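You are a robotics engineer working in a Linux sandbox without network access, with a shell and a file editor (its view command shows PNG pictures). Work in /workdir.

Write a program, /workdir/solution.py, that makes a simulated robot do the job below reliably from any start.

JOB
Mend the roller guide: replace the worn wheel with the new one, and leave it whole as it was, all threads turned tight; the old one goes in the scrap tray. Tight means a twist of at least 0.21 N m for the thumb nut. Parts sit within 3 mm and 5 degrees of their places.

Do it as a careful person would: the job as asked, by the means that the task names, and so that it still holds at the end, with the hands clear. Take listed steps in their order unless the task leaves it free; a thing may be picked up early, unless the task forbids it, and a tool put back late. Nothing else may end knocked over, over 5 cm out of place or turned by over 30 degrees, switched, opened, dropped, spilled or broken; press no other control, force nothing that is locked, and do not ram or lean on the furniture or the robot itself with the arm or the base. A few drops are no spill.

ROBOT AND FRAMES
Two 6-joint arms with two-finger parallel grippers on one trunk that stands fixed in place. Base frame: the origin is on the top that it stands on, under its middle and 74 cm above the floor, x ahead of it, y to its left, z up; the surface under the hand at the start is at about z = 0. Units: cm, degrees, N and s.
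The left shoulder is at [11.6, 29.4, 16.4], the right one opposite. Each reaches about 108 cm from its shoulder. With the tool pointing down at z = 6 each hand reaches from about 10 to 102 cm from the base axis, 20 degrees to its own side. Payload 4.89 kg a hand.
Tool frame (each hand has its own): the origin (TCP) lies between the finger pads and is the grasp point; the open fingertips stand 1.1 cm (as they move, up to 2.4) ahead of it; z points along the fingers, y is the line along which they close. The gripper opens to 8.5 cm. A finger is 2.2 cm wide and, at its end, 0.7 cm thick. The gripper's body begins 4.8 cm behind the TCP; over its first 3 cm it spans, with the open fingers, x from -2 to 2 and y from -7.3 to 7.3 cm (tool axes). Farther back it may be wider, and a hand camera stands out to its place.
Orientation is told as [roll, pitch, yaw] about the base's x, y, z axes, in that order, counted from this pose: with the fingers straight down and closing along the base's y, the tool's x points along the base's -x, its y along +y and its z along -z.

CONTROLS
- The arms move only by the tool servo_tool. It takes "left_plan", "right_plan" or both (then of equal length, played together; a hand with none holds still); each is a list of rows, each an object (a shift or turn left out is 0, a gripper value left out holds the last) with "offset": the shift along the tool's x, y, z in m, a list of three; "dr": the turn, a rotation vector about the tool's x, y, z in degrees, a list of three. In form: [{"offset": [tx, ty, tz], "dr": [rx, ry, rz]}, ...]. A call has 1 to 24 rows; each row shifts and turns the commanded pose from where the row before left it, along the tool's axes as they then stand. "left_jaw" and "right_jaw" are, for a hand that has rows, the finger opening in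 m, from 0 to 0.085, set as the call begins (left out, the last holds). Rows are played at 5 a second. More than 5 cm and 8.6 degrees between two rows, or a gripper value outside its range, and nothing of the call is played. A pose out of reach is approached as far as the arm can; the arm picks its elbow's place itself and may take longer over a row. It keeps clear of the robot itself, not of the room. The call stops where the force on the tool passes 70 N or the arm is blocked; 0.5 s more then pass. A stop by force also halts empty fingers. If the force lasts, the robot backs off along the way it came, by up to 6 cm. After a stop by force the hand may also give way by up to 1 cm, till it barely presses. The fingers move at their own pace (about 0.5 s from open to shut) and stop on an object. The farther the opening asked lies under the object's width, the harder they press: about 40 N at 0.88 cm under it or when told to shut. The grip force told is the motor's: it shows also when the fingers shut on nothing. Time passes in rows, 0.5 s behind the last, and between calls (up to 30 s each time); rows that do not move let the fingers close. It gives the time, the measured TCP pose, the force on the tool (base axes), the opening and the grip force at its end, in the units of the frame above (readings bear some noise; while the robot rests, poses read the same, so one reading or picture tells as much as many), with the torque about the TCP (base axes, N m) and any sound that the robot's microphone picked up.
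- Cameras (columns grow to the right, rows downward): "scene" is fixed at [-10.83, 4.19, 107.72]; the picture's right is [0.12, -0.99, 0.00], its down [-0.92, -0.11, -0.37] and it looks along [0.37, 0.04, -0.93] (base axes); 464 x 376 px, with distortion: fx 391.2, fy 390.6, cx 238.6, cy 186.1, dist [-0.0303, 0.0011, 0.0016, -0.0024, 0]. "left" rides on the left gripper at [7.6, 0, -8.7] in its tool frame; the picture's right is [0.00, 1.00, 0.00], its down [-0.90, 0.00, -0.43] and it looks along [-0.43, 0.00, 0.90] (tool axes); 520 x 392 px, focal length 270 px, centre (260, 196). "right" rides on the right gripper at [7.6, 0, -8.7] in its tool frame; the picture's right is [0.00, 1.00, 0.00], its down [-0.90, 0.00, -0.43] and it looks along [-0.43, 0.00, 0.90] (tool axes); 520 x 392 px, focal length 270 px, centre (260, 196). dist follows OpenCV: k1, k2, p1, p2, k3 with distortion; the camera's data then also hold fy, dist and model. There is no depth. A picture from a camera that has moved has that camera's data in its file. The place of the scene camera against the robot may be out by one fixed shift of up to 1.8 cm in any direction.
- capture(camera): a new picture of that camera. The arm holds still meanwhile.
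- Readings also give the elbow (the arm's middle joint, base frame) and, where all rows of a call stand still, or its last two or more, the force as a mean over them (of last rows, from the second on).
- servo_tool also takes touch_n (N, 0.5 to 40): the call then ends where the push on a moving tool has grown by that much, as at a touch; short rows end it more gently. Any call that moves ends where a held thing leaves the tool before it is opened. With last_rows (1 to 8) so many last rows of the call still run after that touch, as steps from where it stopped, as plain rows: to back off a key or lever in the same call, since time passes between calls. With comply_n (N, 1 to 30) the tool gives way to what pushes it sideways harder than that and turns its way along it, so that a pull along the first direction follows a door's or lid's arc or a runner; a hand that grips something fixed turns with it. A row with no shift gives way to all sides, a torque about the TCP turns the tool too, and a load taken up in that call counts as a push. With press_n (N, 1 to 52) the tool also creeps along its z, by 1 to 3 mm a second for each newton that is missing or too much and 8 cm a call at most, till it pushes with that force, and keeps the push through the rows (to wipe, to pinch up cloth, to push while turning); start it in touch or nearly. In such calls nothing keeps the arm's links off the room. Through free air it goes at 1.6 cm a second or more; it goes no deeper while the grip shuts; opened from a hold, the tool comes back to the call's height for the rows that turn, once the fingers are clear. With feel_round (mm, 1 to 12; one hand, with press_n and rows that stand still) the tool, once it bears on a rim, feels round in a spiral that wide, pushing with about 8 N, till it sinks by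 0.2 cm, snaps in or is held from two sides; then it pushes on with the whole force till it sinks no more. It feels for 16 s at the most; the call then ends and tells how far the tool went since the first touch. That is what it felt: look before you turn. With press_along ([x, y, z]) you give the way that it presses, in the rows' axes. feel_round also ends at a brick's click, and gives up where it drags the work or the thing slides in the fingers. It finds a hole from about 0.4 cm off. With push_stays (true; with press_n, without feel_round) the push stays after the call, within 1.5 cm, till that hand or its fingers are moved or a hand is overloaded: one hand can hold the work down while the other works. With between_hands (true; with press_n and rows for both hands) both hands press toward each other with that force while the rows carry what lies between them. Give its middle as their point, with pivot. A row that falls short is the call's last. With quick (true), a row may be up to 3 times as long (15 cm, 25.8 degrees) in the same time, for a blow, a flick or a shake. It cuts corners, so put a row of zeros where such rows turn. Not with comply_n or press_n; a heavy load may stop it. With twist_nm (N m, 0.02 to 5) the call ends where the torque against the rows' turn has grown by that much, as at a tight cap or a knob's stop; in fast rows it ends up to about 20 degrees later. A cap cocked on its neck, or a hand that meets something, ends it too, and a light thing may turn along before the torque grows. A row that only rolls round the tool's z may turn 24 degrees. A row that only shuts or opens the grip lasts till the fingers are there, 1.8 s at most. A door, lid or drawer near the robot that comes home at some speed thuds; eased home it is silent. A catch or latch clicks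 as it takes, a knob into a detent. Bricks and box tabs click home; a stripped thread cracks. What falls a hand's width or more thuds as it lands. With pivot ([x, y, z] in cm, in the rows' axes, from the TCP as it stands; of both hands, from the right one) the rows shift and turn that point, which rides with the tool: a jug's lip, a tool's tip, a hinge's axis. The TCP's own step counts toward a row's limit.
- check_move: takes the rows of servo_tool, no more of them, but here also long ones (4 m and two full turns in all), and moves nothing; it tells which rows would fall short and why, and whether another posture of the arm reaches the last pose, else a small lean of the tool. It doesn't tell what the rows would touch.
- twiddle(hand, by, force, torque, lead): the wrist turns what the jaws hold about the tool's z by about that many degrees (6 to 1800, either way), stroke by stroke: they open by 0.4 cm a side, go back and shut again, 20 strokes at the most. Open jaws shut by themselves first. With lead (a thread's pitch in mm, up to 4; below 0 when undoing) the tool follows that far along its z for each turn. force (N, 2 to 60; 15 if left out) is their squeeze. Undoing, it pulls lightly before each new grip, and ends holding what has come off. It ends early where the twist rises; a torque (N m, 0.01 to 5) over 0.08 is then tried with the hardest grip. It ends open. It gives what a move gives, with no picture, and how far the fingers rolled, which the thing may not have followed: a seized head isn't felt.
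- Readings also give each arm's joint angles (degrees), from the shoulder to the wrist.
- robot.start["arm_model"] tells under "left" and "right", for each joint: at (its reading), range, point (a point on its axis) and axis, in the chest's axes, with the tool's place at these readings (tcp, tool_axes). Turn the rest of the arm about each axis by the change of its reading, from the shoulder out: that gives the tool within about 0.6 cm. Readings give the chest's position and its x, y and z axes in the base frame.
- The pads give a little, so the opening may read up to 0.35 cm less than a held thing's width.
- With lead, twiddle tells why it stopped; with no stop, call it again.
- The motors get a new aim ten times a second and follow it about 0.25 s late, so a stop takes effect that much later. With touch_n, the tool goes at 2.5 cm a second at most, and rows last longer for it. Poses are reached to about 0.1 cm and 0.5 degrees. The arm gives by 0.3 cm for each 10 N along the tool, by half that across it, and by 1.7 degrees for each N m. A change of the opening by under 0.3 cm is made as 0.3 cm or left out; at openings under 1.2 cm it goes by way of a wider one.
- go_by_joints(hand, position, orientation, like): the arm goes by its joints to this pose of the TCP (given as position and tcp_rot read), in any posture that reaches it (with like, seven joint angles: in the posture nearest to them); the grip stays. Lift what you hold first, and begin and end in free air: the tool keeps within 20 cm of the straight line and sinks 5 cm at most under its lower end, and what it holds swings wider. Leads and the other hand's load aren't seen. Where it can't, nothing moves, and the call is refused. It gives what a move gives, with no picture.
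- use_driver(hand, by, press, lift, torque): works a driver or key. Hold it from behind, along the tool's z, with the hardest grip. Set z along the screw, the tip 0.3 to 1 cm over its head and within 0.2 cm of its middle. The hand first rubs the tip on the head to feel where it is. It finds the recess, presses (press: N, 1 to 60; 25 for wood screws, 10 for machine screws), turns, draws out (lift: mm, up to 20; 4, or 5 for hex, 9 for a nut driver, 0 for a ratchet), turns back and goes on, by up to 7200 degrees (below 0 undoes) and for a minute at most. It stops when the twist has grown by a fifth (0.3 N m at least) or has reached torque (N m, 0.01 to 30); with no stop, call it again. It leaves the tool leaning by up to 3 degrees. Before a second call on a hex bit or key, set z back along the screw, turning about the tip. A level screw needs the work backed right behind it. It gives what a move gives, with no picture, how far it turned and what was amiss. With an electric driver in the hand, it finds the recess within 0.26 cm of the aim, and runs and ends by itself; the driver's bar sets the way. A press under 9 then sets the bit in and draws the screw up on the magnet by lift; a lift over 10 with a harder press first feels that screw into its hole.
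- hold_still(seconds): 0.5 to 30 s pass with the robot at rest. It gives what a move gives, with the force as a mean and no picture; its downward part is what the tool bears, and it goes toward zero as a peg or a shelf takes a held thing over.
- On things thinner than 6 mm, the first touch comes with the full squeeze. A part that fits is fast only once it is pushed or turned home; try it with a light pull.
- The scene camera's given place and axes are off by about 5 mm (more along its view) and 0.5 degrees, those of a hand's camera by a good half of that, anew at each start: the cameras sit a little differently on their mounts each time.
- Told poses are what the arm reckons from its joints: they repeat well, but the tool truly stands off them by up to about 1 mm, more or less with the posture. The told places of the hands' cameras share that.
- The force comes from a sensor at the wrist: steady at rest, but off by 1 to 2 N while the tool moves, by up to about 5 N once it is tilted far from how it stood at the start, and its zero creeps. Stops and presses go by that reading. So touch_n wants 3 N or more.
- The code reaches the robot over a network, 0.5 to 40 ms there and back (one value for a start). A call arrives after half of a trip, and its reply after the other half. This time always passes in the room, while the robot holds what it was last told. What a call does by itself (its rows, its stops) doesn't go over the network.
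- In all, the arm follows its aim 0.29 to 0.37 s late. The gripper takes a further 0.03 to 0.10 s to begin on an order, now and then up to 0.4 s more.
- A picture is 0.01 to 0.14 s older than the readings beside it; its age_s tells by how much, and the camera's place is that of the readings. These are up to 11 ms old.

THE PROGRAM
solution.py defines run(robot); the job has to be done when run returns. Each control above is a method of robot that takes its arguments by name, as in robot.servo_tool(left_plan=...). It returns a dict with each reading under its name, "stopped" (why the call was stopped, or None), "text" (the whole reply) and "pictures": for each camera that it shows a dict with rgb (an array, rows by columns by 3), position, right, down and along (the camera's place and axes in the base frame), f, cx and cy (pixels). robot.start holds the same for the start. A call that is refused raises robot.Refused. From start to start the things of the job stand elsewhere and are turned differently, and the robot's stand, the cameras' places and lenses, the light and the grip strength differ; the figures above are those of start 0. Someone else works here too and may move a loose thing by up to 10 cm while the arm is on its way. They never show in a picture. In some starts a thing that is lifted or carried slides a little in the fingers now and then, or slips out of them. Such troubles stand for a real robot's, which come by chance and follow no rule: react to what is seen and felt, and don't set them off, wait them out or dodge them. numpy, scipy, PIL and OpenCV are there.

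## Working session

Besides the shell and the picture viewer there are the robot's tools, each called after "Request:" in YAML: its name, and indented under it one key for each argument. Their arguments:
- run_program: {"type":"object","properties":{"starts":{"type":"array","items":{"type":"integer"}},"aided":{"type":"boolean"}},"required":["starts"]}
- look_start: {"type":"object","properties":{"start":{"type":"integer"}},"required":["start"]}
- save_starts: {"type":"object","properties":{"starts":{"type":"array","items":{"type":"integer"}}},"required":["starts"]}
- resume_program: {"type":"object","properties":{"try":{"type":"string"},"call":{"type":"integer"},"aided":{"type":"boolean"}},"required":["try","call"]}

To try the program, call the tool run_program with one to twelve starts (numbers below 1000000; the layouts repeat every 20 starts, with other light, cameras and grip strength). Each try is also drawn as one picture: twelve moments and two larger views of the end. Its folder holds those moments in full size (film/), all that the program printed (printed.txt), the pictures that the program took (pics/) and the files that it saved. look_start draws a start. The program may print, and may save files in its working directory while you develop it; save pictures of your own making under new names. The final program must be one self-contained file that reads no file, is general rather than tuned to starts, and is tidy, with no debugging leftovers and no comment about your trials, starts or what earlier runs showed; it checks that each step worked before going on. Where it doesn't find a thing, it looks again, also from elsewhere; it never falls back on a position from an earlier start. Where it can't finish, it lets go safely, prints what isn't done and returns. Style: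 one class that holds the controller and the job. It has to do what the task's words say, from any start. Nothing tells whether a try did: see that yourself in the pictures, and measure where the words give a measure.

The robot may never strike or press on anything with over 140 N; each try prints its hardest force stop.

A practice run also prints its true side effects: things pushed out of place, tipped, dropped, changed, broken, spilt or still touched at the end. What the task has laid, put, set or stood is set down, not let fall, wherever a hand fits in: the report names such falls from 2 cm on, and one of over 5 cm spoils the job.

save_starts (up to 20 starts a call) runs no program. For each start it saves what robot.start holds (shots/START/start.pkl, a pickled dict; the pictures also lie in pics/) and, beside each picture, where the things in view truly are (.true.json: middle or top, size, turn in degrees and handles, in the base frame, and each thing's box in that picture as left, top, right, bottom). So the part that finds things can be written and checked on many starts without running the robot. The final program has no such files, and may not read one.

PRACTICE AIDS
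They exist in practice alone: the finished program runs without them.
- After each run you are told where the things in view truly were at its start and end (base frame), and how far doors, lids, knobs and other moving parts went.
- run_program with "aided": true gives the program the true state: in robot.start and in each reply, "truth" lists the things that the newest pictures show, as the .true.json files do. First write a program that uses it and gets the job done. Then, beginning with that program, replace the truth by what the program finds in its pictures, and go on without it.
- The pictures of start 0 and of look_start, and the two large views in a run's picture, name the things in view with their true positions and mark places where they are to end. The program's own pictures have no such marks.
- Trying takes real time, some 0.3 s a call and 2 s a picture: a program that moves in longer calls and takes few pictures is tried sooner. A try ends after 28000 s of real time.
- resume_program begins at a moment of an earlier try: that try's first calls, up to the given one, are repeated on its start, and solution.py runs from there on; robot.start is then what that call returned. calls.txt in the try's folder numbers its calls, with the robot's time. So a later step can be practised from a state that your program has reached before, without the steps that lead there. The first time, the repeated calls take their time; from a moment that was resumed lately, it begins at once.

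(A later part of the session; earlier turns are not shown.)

Request:
run_program:
  starts: [230,231,232,233,234,235,236,237,238,239]

```text
start 230: the program ran to its end; ended at 908 s after 577 calls; force stops 0; side effects: none; picture: runs/041_start230/film.png
truly, at the start (base frame, cm): wheel middle [26.5, 17.4, 3.0], turned -90.0 degrees; wheel middle [26.5, 17.4, 7.0], turned -90.0 degrees; wheel middle [15.8, 6.0, 1.1], turned -38.0 degrees; wheel middle [26.5, 10.0, 7.0], turned -90.0 degrees; wheel middle [26.5, 2.6, 3.0], turned -90.0 degrees; wheel middle [26.5, 2.6, 7.0], turned -90.0 degrees; tie bar middle [26.5, 10.0, 8.8], turned -90.0 degrees; thumb nut middle [26.5, 23.2, 10.6], turned -90.0 degrees; thumb nut middle [26.5, -3.2, 10.6], turned -90.0 degrees; worn wheel middle [26.5, 10.0, 3.0], turned -90.0 degrees; scrap top [39.9, -22.7, 0.4], turned -78.0 degrees; leaflet middle [53.5, 22.2, 13.3], turned -103.0 degrees; scrap tray middle [39.9, -22.7, 1.8], turned -78.0 degrees; tape measure middle [64.0, -42.0, 3.3], turned -70.0 degrees
truly, at the end (base frame, cm): wheel middle [26.4, 17.4, 3.0], turned -90.0 degrees; wheel middle [26.4, 17.4, 7.0], turned -90.0 degrees; wheel middle [26.4, 10.0, 3.0], turned 82.0 degrees; wheel middle [26.4, 10.0, 7.0], turned -99.0 degrees; wheel middle [26.4, 2.6, 3.0], turned -90.0 degrees; wheel middle [26.4, 2.6, 7.0], turned -90.0 degrees; tie bar middle [26.4, 9.9, 8.8], turned -90.0 degrees; thumb nut middle [26.4, 23.2, 10.6], turned 32.0 degrees; thumb nut middle [26.4, -3.2, 10.6], turned 32.0 degrees; worn wheel middle [40.2, -23.0, 1.5], turned -166.0 degrees; scrap top [39.9, -22.7, 0.4], turned -78.0 degrees; guide base middle [26.4, 10.0, 5.1], turned -90.0 degrees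; leaflet middle [53.5, 22.2, 13.3], turned -103.0 degrees
Done: take off the thumb nut 1.
Done: take off the thumb nut 2.
Done: take off the tie bar.
Done: take off the upper wheel.
Done: take off the spacer.
With the worn wheel: it slipped out of the fingers.
Done: put the worn wheel in the tray.
Done: fit the new wheel.
Done: fit the spacer.
With the upper wheel: it has slid in the fingers.
With the upper wheel: it has slid in the fingers.
Done: fit the upper wheel.
Done: fit the tie bar.
Done: fit the thumb nut 2.
Done: fit the thumb nut 1.
The guide is mended.

start 231: the program ran to its end; ended at 823 s after 535 calls; force stops 0; side effects: none; picture: runs/041_start231/film.png
truly, at the start (base frame, cm): wheel middle [31.5, 12.4, 3.0], turned -90.0 degrees; wheel middle [31.5, 12.4, 7.0], turned -90.0 degrees; wheel middle [34.4, 31.1, 1.1], turned 79.0 degrees; wheel middle [31.5, 5.0, 7.0], turned -90.0 degrees; wheel middle [31.5, -2.4, 3.0], turned -90.0 degrees; wheel middle [31.5, -2.4, 7.0], turned -90.0 degrees; tie bar middle [31.5, 5.0, 8.8], turned -90.0 degrees; thumb nut middle [31.5, 18.2, 10.6], turned -90.0 degrees; thumb nut middle [31.5, -8.2, 10.6], turned -90.0 degrees; worn wheel middle [31.5, 5.0, 3.0], turned -90.0 degrees; scrap top [32.0, -20.8, 0.4], turned -97.0 degrees; leaflet middle [62.1, 9.9, 13.3], turned -102.0 degrees; scrap tray middle [32.0, -20.8, 1.8], turned -97.0 degrees; guide base middle [31.5, 5.0, 5.1], turned -90.0 degrees
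truly, at the end (base frame, cm): wheel middle [31.4, 12.4, 3.0], turned -90.0 degrees; wheel middle [31.5, 12.4, 7.0], turned -90.0 degrees; wheel middle [31.4, 5.0, 3.0], turned 124.0 degrees; wheel middle [31.4, 5.0, 7.0], turned -91.0 degrees; wheel middle [31.4, -2.4, 3.0], turned -90.0 degrees; wheel middle [31.4, -2.4, 7.0], turned -90.0 degrees; tie bar middle [31.4, 5.0, 8.8], turned -90.0 degrees; thumb nut middle [31.5, 18.2, 10.6], turned 28.0 degrees; thumb nut middle [31.3, -8.2, 10.6], turned 29.0 degrees; worn wheel middle [32.3, -20.9, 1.5], turned -165.0 degrees; scrap top [32.0, -20.8, 0.4], turned -97.0 degrees; guide base middle [31.4, 5.0, 5.1], turned -90.0 degrees; scrap tray middle [32.0, -20.8, 1.8], turned -97.0 degrees; leaflet middle [62.1, 9.9, 13.3], turned -102.0 degrees
Done: take off the thumb nut 1.
Done: take off the thumb nut 2.
Done: take off the tie bar.
Done: take off the upper wheel.
Done: take off the spacer.
Done: put the worn wheel in the tray.
Done: fit the new wheel.
Done: fit the spacer.
Done: fit the upper wheel.
Done: fit the tie bar.
Done: fit the thumb nut 2.
Done: fit the thumb nut 1.
The guide is mended.

start 232: the program ran to its end; ended at 890 s after 550 calls; force stops 0; side effects: none; picture: runs/041_start232/film.png
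truly, at the start (base frame, cm): wheel middle [21.5, 7.4, 3.0], turned -90.0 degrees; black spacer middle [21.5, 7.4, 5.0], turned -90.0 degrees; wheel middle [21.5, 7.4, 7.0], turned -90.0 degrees; wheel middle [33.5, 9.1, 1.1], turned -22.0 degrees; wheel middle [21.5, 0.0, 7.0], turned -90.0 degrees; wheel middle [21.5, -7.4, 3.0], turned -90.0 degrees; wheel middle [21.5, -7.4, 7.0], turned -90.0 degrees; tie bar middle [21.5, 0.0, 8.8], turned -90.0 degrees; thumb nut middle [21.5, 13.2, 10.6], turned -90.0 degrees; thumb nut middle [21.5, -13.2, 10.6], turned -90.0 degrees; worn wheel middle [21.5, 0.0, 3.0], turned -90.0 degrees; leaflet middle [51.6, 11.1, 13.3], turned -91.0 degrees; scrap tray middle [28.8, -30.8, 1.8], turned -78.0 degrees; tape measure middle [59.0, -52.0, 3.3], turned -70.0 degrees
truly, at the end (base frame, cm): wheel middle [21.5, 7.4, 3.0], turned -90.0 degrees; black spacer middle [21.5, 7.4, 5.0], turned -90.0 degrees; wheel middle [21.5, 7.4, 7.0], turned -90.0 degrees; wheel middle [21.4, 0.0, 3.0], turned -22.0 degrees; wheel middle [21.4, 0.0, 7.0], turned -90.0 degrees; wheel middle [21.4, -7.4, 3.0], turned -90.0 degrees; wheel middle [21.4, -7.4, 7.0], turned -90.0 degrees; tie bar middle [21.4, 0.0, 8.8], turned -90.0 degrees; thumb nut middle [21.5, 13.2, 10.6], turned 31.0 degrees; thumb nut middle [21.4, -13.2, 10.6], turned 17.0 degrees; worn wheel middle [28.5, -31.2, 1.5], turned -15.0 degrees; scrap top [28.8, -30.8, 0.4], turned -78.0 degrees; guide base middle [21.4, 0.0, 5.1], turned -90.0 degrees; leaflet middle [51.6, 11.1, 13.3], turned -91.0 degrees
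Done: take off the thumb nut 1.
Done: take off the thumb nut 2.
Done: take off the tie bar.
Done: take off the upper wheel.
With the spacer: it slipped out of the fingers.
Done: take off the spacer.
Done: put the worn wheel in the tray.
Done: fit the new wheel.
Done: fit the spacer.
Done: fit the upper wheel.
Done: fit the tie bar.
Done: fit the thumb nut 2.
Done: fit the thumb nut 1.
The guide is mended.

start 233: the program ran to its end; ended at 855 s after 557 calls; force stops 0; side effects: none; picture: runs/041_start233/film.png
truly, at the start (base frame, cm): wheel middle [26.5, 12.4, 3.0], turned -90.0 degrees; wheel middle [26.5, 12.4, 7.0], turned -90.0 degrees; wheel middle [37.9, 13.7, 1.1], turned -136.0 degrees; wheel middle [26.5, 5.0, 7.0], turned -90.0 degrees; wheel middle [26.5, -2.4, 3.0], turned -90.0 degrees; wheel middle [26.5, -2.4, 7.0], turned -90.0 degrees; tie bar middle [26.5, 5.0, 8.8], turned -90.0 degrees; thumb nut middle [26.5, 18.2, 10.6], turned -90.0 degrees; thumb nut middle [26.5, -8.2, 10.6], turned -90.0 degrees; worn wheel middle [26.5, 5.0, 3.0], turned -90.0 degrees; scrap top [14.3, -23.2, 0.4], turned -123.0 degrees; leaflet middle [55.4, 14.5, 13.3], turned -85.0 degrees; tape measure middle [64.0, -47.0, 3.3], turned -70.0 degrees
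truly, at the end (base frame, cm): wheel middle [26.4, 12.4, 3.0], turned -90.0 degrees; wheel middle [26.4, 12.4, 7.0], turned -90.0 degrees; wheel middle [26.4, 5.0, 3.0], turned -105.0 degrees; wheel middle [26.4, 5.0, 7.0], turned -95.0 degrees; wheel middle [26.4, -2.4, 3.0], turned -90.0 degrees; wheel middle [26.4, -2.4, 7.0], turned -90.0 degrees; tie bar middle [26.4, 4.9, 8.8], turned -90.0 degrees; thumb nut middle [26.4, 18.2, 10.6], turned 32.0 degrees; thumb nut middle [26.3, -8.2, 10.6], turned 34.0 degrees; worn wheel middle [14.0, -24.1, 1.5], turned -60.0 degrees; scrap top [14.3, -23.2, 0.4], turned -123.0 degrees; guide base middle [26.4, 5.0, 5.1], turned -90.0 degrees; leaflet middle [55.4, 14.5, 13.3], turned -85.0 degrees; scrap tray middle [14.3, -23.2, 1.8], turned -123.0 degrees
Done: take off the thumb nut 1.
Done: take off the thumb nut 2.
Done: take off the tie bar.
Done: take off the upper wheel.
Done: take off the spacer.
Done: put the worn wheel in the tray.
With the new wheel: it slipped out of the fingers.
Done: fit the new wheel.
Done: fit the spacer.
Done: fit the upper wheel.
Done: fit the tie bar.
Done: fit the thumb nut 2.
Done: fit the thumb nut 1.
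The guide is mended.

start 234: the program ran to its end; ended at 914 s after 590 calls; force stops 0; side effects: none; picture: runs/041_start234/film.png
truly, at the start (base frame, cm): wheel middle [26.5, 17.4, 3.0], turned -90.0 degrees; black spacer middle [26.5, 17.4, 5.0], turned -90.0 degrees; wheel middle [26.5, 17.4, 7.0], turned -90.0 degrees; wheel middle [17.5, 32.6, 1.1], turned -85.0 degrees; black spacer middle [26.5, 10.0, 5.0], turned -90.0 degrees; wheel middle [26.5, 10.0, 7.0], turned -90.0 degrees; wheel middle [26.5, 2.6, 3.0], turned -90.0 degrees; black spacer middle [26.5, 2.6, 5.0], turned -90.0 degrees; wheel middle [26.5, 2.6, 7.0], turned -90.0 degrees; tie bar middle [26.5, 10.0, 8.8], turned -90.0 degrees; thumb nut middle [26.5, 23.2, 10.6], turned -90.0 degrees; thumb nut middle [26.5, -3.2, 10.6], turned -90.0 degrees; worn wheel middle [26.5, 10.0, 3.0], turned -90.0 degrees; leaflet middle [54.6, 22.5, 13.3], turned -94.0 degrees; guide base middle [26.5, 10.0, 5.1], turned -90.0 degrees; scrap tray middle [30.1, -16.0, 1.8], turned -86.0 degrees
truly, at the end (base frame, cm): wheel middle [26.4, 17.3, 3.0], turned -90.0 degrees; black spacer middle [26.4, 17.3, 5.0], turned -90.0 degrees; wheel middle [26.4, 17.3, 7.0], turned -90.0 degrees; wheel middle [26.4, 10.0, 3.0], turned -145.0 degrees; black spacer middle [26.4, 9.9, 5.0], turned -90.0 degrees; wheel middle [26.4, 10.0, 7.0], turned 145.0 degrees; wheel middle [26.3, 2.5, 3.0], turned -90.0 degrees; black spacer middle [26.3, 2.5, 5.0], turned -90.0 degrees; wheel middle [26.3, 2.5, 7.0], turned -90.0 degrees; tie bar middle [26.4, 9.9, 8.8], turned -91.0 degrees; thumb nut middle [26.4, 23.1, 10.6], turned 30.0 degrees; thumb nut middle [26.3, -3.3, 10.6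], turned 18.0 degrees; worn wheel middle [30.0, -15.5, 1.5], turned -150.0 degrees; scrap top [30.1, -16.0, 0.4], turned -86.0 degrees; guide base middle [26.4, 9.9, 5.1], turned -90.0 degrees; scrap tray middle [30.1, -16.0, 1.8], turned -86.0 degrees
Done: take off the thumb nut 1.
Done: take off the thumb nut 2.
Done: take off the tie bar.
Done: take off the upper wheel.
Done: take off the spacer.
Done: put the worn wheel in the tray.
Done: fit the new wheel.
Done: fit the spacer.
With the upper wheel: it slipped out of the fingers.
Done: fit the upper wheel.
Done: fit the tie bar.
Done: fit the thumb nut 2.
Done: fit the thumb nut 1.
The guide is mended.

start 235: the program ran to its end; ended at 848 s after 556 calls; force stops 0; side effects: none; picture: runs/041_start235/film.png
truly, at the start (base frame, cm): wheel middle [31.5, 12.4, 3.0], turned -90.0 degrees; wheel middle [31.5, 12.4, 7.0], turned -90.0 degrees; wheel middle [11.5, 19.2, 1.1], turned 51.0 degrees; wheel middle [31.5, 5.0, 7.0], turned -90.0 degrees; wheel middle [31.5, -2.4, 3.0], turned -90.0 degrees; wheel middle [31.5, -2.4, 7.0], turned -90.0 degrees; tie bar middle [31.5, 5.0, 8.8], turned -90.0 degrees; thumb nut middle [31.5, 18.2, 10.6], turned -90.0 degrees; thumb nut middle [31.5, -8.2, 10.6], turned -90.0 degrees; worn wheel middle [31.5, 5.0, 3.0], turned -90.0 degrees; scrap top [45.2, -24.8, 0.4], turned -60.0 degrees; leaflet middle [64.8, 7.5, 13.3], turned -88.0 degrees; scrap tray middle [45.2, -24.8, 1.8], turned -60.0 degrees; guide base middle [31.5, 5.0, 5.1], turned -90.0 degrees
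truly, at the end (base frame, cm): wheel middle [31.5, 12.4, 3.0], turned -90.0 degrees; wheel middle [31.5, 12.4, 7.0], turned -90.0 degrees; wheel middle [31.4, 5.0, 3.0], turned 51.0 degrees; wheel middle [31.4, 5.0, 7.0], turned -91.0 degrees; wheel middle [31.4, -2.4, 3.0], turned -90.0 degrees; wheel middle [31.3, -2.4, 7.0], turned -90.0 degrees; tie bar middle [31.4, 4.9, 8.8], turned -90.0 degrees; thumb nut middle [31.5, 18.2, 10.6], turned 29.0 degrees; thumb nut middle [31.3, -8.2, 10.6], turned 30.0 degrees; worn wheel middle [44.9, -25.0, 1.5], turned -165.0 degrees; scrap top [45.2, -24.8, 0.4], turned -60.0 degrees; guide base middle [31.4, 5.0, 5.1], turned -90.0 degrees; leaflet middle [64.8, 7.5, 13.3], turned -88.0 degrees
Done: take off the thumb nut 1.
Done: take off the thumb nut 2.
Done: take off the tie bar.
Done: take off the upper wheel.
Done: take off the spacer.
Done: put the worn wheel in the tray.
With the new wheel: the fingers did not get it.
Done: fit the new wheel.
Done: fit the spacer.
Done: fit the upper wheel.
Done: fit the tie bar.
Done: fit the thumb nut 2.
Done: fit the thumb nut 1.
The guide is mended.

start 236: the program ran to its end; ended at 848 s after 522 calls; force stops 0; side effects: none; picture: runs/041_start236/film.png
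truly, at the start (base frame, cm): wheel middle [31.5, 2.4, 3.0], turned -90.0 degrees; wheel middle [31.5, 2.4, 7.0], turned -90.0 degrees; wheel middle [24.7, 17.0, 1.1], turned -94.0 degrees; wheel middle [31.5, -5.0, 7.0], turned -90.0 degrees; wheel middle [31.5, -12.4, 3.0], turned -90.0 degrees; wheel middle [31.5, -12.4, 7.0], turned -90.0 degrees; tie bar middle [31.5, -5.0, 8.8], turned -90.0 degrees; thumb nut middle [31.5, 8.2, 10.6], turned -90.0 degrees; thumb nut middle [31.5, -18.2, 10.6], turned -90.0 degrees; worn wheel middle [31.5, -5.0, 3.0], turned -90.0 degrees; scrap top [30.8, -33.4, 0.4], turned -65.0 degrees; leaflet middle [59.2, -11.3, 13.3], turned -80.0 degrees; scrap tray middle [30.8, -33.4, 1.8], turned -65.0 degrees; tape measure middle [69.0, -57.0, 3.3], turned -70.0 degrees
truly, at the end (base frame, cm): wheel middle [31.3, 2.5, 3.0], turned -90.0 degrees; wheel middle [31.3, 2.5, 7.0], turned -90.0 degrees; wheel middle [31.3, -5.0, 3.0], turned -94.0 degrees; wheel middle [31.3, -4.9, 7.0], turned -90.0 degrees; wheel middle [31.2, -12.3, 3.0], turned -90.0 degrees; wheel middle [31.2, -12.3, 7.0], turned -90.0 degrees; tie bar middle [31.3, -4.9, 8.8], turned -90.0 degrees; thumb nut middle [31.3, 8.3, 10.6], turned 18.0 degrees; thumb nut middle [31.2, -18.1, 10.6], turned 28.0 degrees; worn wheel middle [30.7, -33.6, 1.5], turned 0.0 degrees; scrap top [30.8, -33.4, 0.4], turned -65.0 degrees; guide base middle [31.3, -4.9, 5.1], turned -90.0 degrees; leaflet middle [59.2, -11.3, 13.3], turned -80.0 degrees; scrap tray middle [30.8, -33.4, 1.8], turned -65.0 degrees
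Done: take off the thumb nut 1.
Done: take off the thumb nut 2.
Done: take off the tie bar.
Done: take off the upper wheel.
Done: take off the spacer.
Done: put the worn wheel in the tray.
Done: fit the new wheel.
Done: fit the spacer.
Done: fit the upper wheel.
Done: fit the tie bar.
Done: fit the thumb nut 2.
Done: fit the thumb nut 1.
The guide is mended.

start 237: the program ran to its end; ended at 861 s after 527 calls; force stops 0; side effects: none; picture: runs/041_start237/film.png
truly, at the start (base frame, cm): wheel middle [31.5, 7.4, 3.0], turned -90.0 degrees; black spacer middle [31.5, 7.4, 5.0], turned -90.0 degrees; wheel middle [31.5, 7.4, 7.0], turned -90.0 degrees; wheel middle [30.5, 28.4, 1.1], turned -68.0 degrees; black spacer middle [31.5, 0.0, 5.0], turned -90.0 degrees; wheel middle [31.5, 0.0, 7.0], turned -90.0 degrees; wheel middle [31.5, -7.4, 3.0], turned -90.0 degrees; black spacer middle [31.5, -7.4, 5.0], turned -90.0 degrees; wheel middle [31.5, -7.4, 7.0], turned -90.0 degrees; tie bar middle [31.5, 0.0, 8.8], turned -90.0 degrees; thumb nut middle [31.5, 13.2, 10.6], turned -90.0 degrees; thumb nut middle [31.5, -13.2, 10.6], turned -90.0 degrees; worn wheel middle [31.5, 0.0, 3.0], turned -90.0 degrees; leaflet middle [62.7, 13.3, 13.3], turned -80.0 degrees; tape measure middle [69.0, -52.0, 3.3], turned -70.0 degrees
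truly, at the end (base frame, cm): wheel middle [31.4, 7.3, 3.0], turned -90.0 degrees; wheel middle [31.4, 7.3, 7.0], turned -90.0 degrees; wheel middle [31.3, -0.1, 3.0], turned -68.0 degrees; wheel middle [31.3, -0.1, 7.0], turned -90.0 degrees; wheel middle [31.3, -7.5, 3.0], turned -90.0 degrees; wheel middle [31.3, -7.5, 7.0], turned -90.0 degrees; tie bar middle [31.3, -0.2, 8.8], turned -90.0 degrees; thumb nut middle [31.4, 13.1, 10.6], turned 15.0 degrees; thumb nut middle [31.3, -13.3, 10.6], turned 17.0 degrees; worn wheel middle [25.1, -31.9, 1.5], turned -15.0 degrees; scrap top [25.1, -31.6, 0.4], turned -83.0 degrees; guide base middle [31.3, -0.1, 5.1], turned -90.0 degrees; scrap tray middle [25.1, -31.6, 1.8], turned -83.0 degrees; leaflet middle [62.7, 13.3, 13.3], turned -80.0 degrees
Done: take off the thumb nut 1.
Done: take off the thumb nut 2.
Done: take off the tie bar.
Done: take off the upper wheel.
Done: take off the spacer.
Done: put the worn wheel in the tray.
Done: fit the new wheel.
Done: fit the spacer.
Done: fit the upper wheel.
Done: fit the tie bar.
Done: fit the thumb nut 2.
Done: fit the thumb nut 1.
The guide is mended.

start 238: the program ran to its end; ended at 1060 s after 670 calls; force stops 0; side effects: none; picture: runs/041_start238/film.png
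truly, at the start (base frame, cm): wheel middle [26.5, 7.4, 3.0], turned -90.0 degrees; wheel middle [26.5, 7.4, 7.0], turned -90.0 degrees; wheel middle [15.5, -1.7, 1.1], turned 96.0 degrees; wheel middle [26.5, 0.0, 7.0], turned -90.0 degrees; wheel middle [26.5, -7.4, 3.0], turned -90.0 degrees; wheel middle [26.5, -7.4, 7.0], turned -90.0 degrees; tie bar middle [26.5, 0.0, 8.8], turned -90.0 degrees; thumb nut middle [26.5, 13.2, 10.6], turned -90.0 degrees; thumb nut middle [26.5, -13.2, 10.6], turned -90.0 degrees; worn wheel middle [26.5, 0.0, 3.0], turned -90.0 degrees; leaflet middle [57.5, -9.9, 13.3], turned -105.0 degrees; tape measure middle [64.0, -52.0, 3.3], turned -70.0 degrees; guide base middle [26.5, 0.0, 5.1], turned -90.0 degrees
truly, at the end (base frame, cm): wheel middle [26.4, 7.4, 3.0], turned -90.0 degrees; wheel middle [26.4, 7.4, 7.0], turned -90.0 degrees; wheel middle [26.4, 0.0, 3.0], turned 142.0 degrees; wheel middle [26.4, 0.0, 7.0], turned -90.0 degrees; wheel middle [26.4, -7.4, 3.0], turned -90.0 degrees; wheel middle [26.4, -7.4, 7.0], turned -90.0 degrees; tie bar middle [26.4, 0.0, 8.8], turned -90.0 degrees; thumb nut middle [26.4, 13.2, 10.6], turned -88.0 degrees; thumb nut middle [26.4, -13.2, 10.6], turned 24.0 degrees; worn wheel middle [18.4, -30.5, 1.5], turned -150.0 degrees; scrap top [19.4, -30.4, 0.4], turned -86.0 degrees; guide base middle [26.4, 0.0, 5.1], turned -90.0 degrees; scrap tray middle [19.4, -30.4, 1.8], turned -86.0 degrees; leaflet middle [57.5, -9.9, 13.3], turned -105.0 degrees
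Done: take off the thumb nut 1.
With the thumb nut 2: it slipped out of the fingers.
Done: take off the thumb nut 2.
Done: take off the tie bar.
Done: take off the upper wheel.
Done: take off the spacer.
Done: put the worn wheel in the tray.
Done: fit the new wheel.
Done: fit the spacer.
Done: fit the upper wheel.
Done: fit the tie bar.
Done: fit the thumb nut 2.
Done: fit the thumb nut 1.
The guide is mended.

start 239: the program ran to its end; ended at 1157 s after 734 calls; force stops 0; side effects: none; picture: runs/041_start239/film.png
truly, at the start (base frame, cm): wheel middle [26.5, 7.4, 3.0], turned -90.0 degrees; black spacer middle [26.5, 7.4, 5.0], turned -90.0 degrees; wheel middle [26.5, 7.4, 7.0], turned -90.0 degrees; wheel middle [28.5, 33.6, 1.1], turned -45.0 degrees; black spacer middle [26.5, 0.0, 5.0], turned -90.0 degrees; wheel middle [26.5, 0.0, 7.0], turned -90.0 degrees; wheel middle [26.5, -7.4, 3.0], turned -90.0 degrees; black spacer middle [26.5, -7.4, 5.0], turned -90.0 degrees; wheel middle [26.5, -7.4, 7.0], turned -90.0 degrees; tie bar middle [26.5, 0.0, 8.8], turned -90.0 degrees; thumb nut middle [26.5, 13.2, 10.6], turned -90.0 degrees; thumb nut middle [26.5, -13.2, 10.6], turned -90.0 degrees; worn wheel middle [26.5, 0.0, 3.0], turned -90.0 degrees; scrap top [25.1, -34.4, 0.4], turned -90.0 degrees; leaflet middle [56.6, 1.4, 13.3], turned -86.0 degrees; guide base middle [26.5, 0.0, 5.1], turned -90.0 degrees
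truly, at the end (base frame, cm): wheel middle [26.4, 7.4, 3.0], turned -90.0 degrees; black spacer middle [26.4, 7.4, 5.0], turned -90.0 degrees; wheel middle [26.4, 7.4, 7.0], turned -90.0 degrees; wheel middle [26.4, 0.0, 3.0], turned -45.0 degrees; black spacer middle [26.4, 0.0, 5.0], turned -90.0 degrees; wheel middle [26.4, 0.0, 7.0], turned -95.0 degrees; wheel middle [26.3, -7.4, 3.0], turned -90.0 degrees; black spacer middle [26.3, -7.4, 5.0], turned -90.0 degrees; wheel middle [26.3, -7.4, 7.0], turned -90.0 degrees; tie bar middle [26.3, 0.0, 8.8], turned -90.0 degrees; thumb nut middle [26.5, 13.2, 10.6], turned -42.0 degrees; thumb nut middle [26.3, -13.2, 10.6], turned 27.0 degrees; worn wheel middle [25.5, -34.3, 1.5], turned -30.0 degrees; scrap top [25.1, -34.4, 0.4], turned -90.0 degrees; guide base middle [26.4, 0.0, 5.1], turned -90.0 degrees; leaflet middle [56.6, 1.4, 13.3], turned -86.0 degrees
Done: take off the thumb nut 1.
Done: take off the thumb nut 2.
Done: take off the tie bar.
Done: take off the upper wheel.
Done: take off the spacer.
Done: put the worn wheel in the tray.
Done: fit the new wheel.
Done: fit the spacer.
Done: fit the upper wheel.
Done: fit the tie bar.
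With the thumb nut 2: the fingers did not get it.
With the thumb nut 2: it slipped out of the fingers.
Done: fit the thumb nut 2.
Done: fit the thumb nut 1.
The guide is mended.
```

View /workdir/runs/041_start239/film.png

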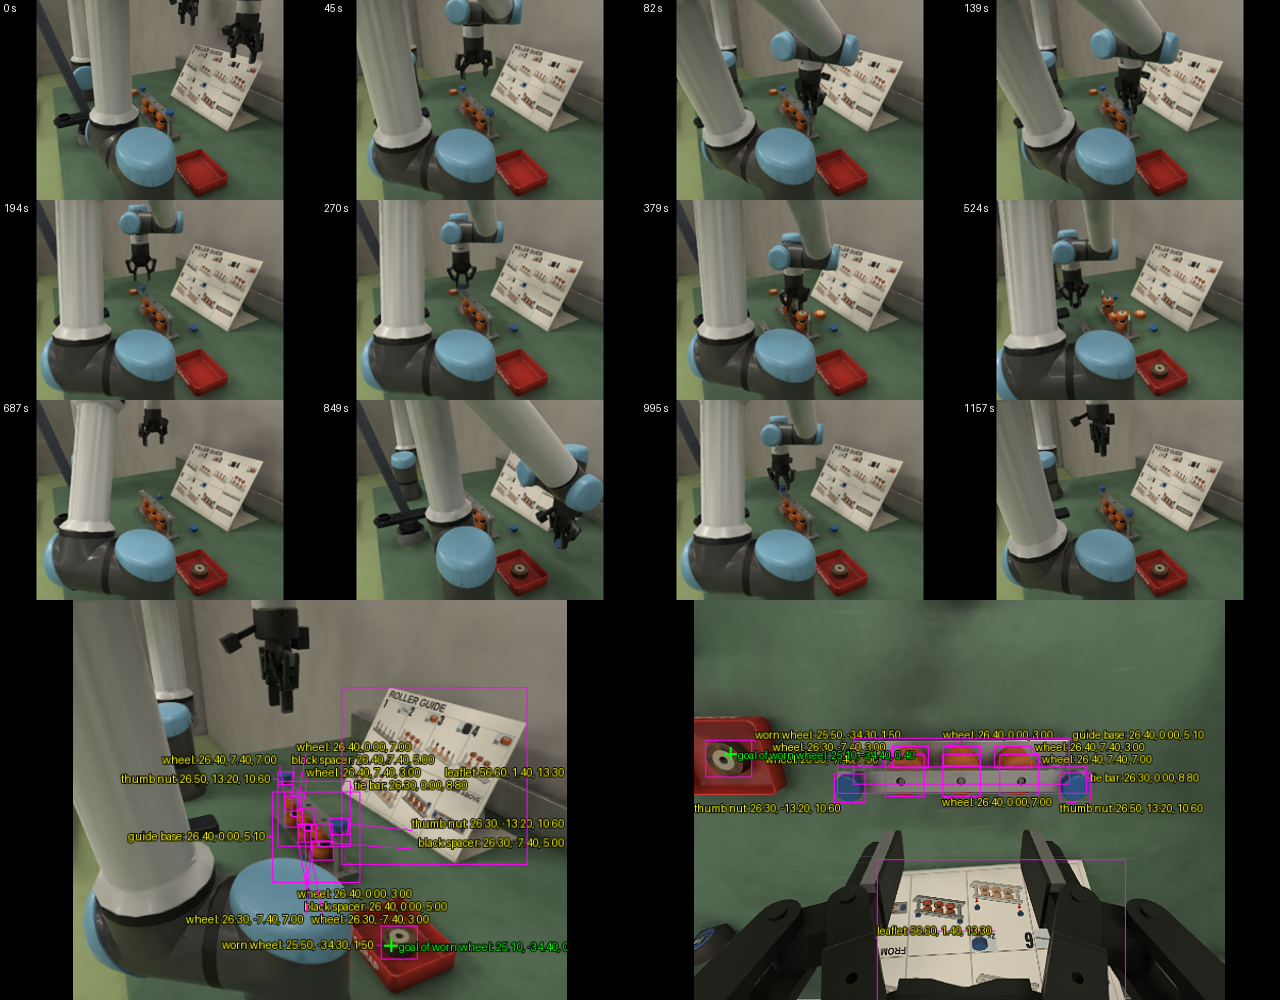

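```bash
cd /workdir; md5sum solution.py runs/041_start239/solution.py runs/037_start200/solution.py; for k in "slipped out" "has slid" "did not get"; do echo "$k: $(cat runs/037_*/printed.txt runs/041_*/printed.txt | grep -c "$k") in $(grep -l "$k" runs/037_*/printed.txt runs/041_*/printed.txt | wc -l) tries"; done; grep -L "The guide is mended" runs/037_*/printed.txt runs/041_*/printed.txt; grep -c "^class " solution.py; grep -nE "truth|open\(|pickle" solution.py
```

```text
e9cf871a8d7eb76fbe89a969a2e4ba04  solution.py
e9cf871a8d7eb76fbe89a969a2e4ba04  runs/041_start239/solution.py
e9cf871a8d7eb76fbe89a969a2e4ba04  runs/037_start200/solution.py
slipped out: 11 in 9 tries
has slid: 3 in 2 tries
did not get: 4 in 4 tries
1
```

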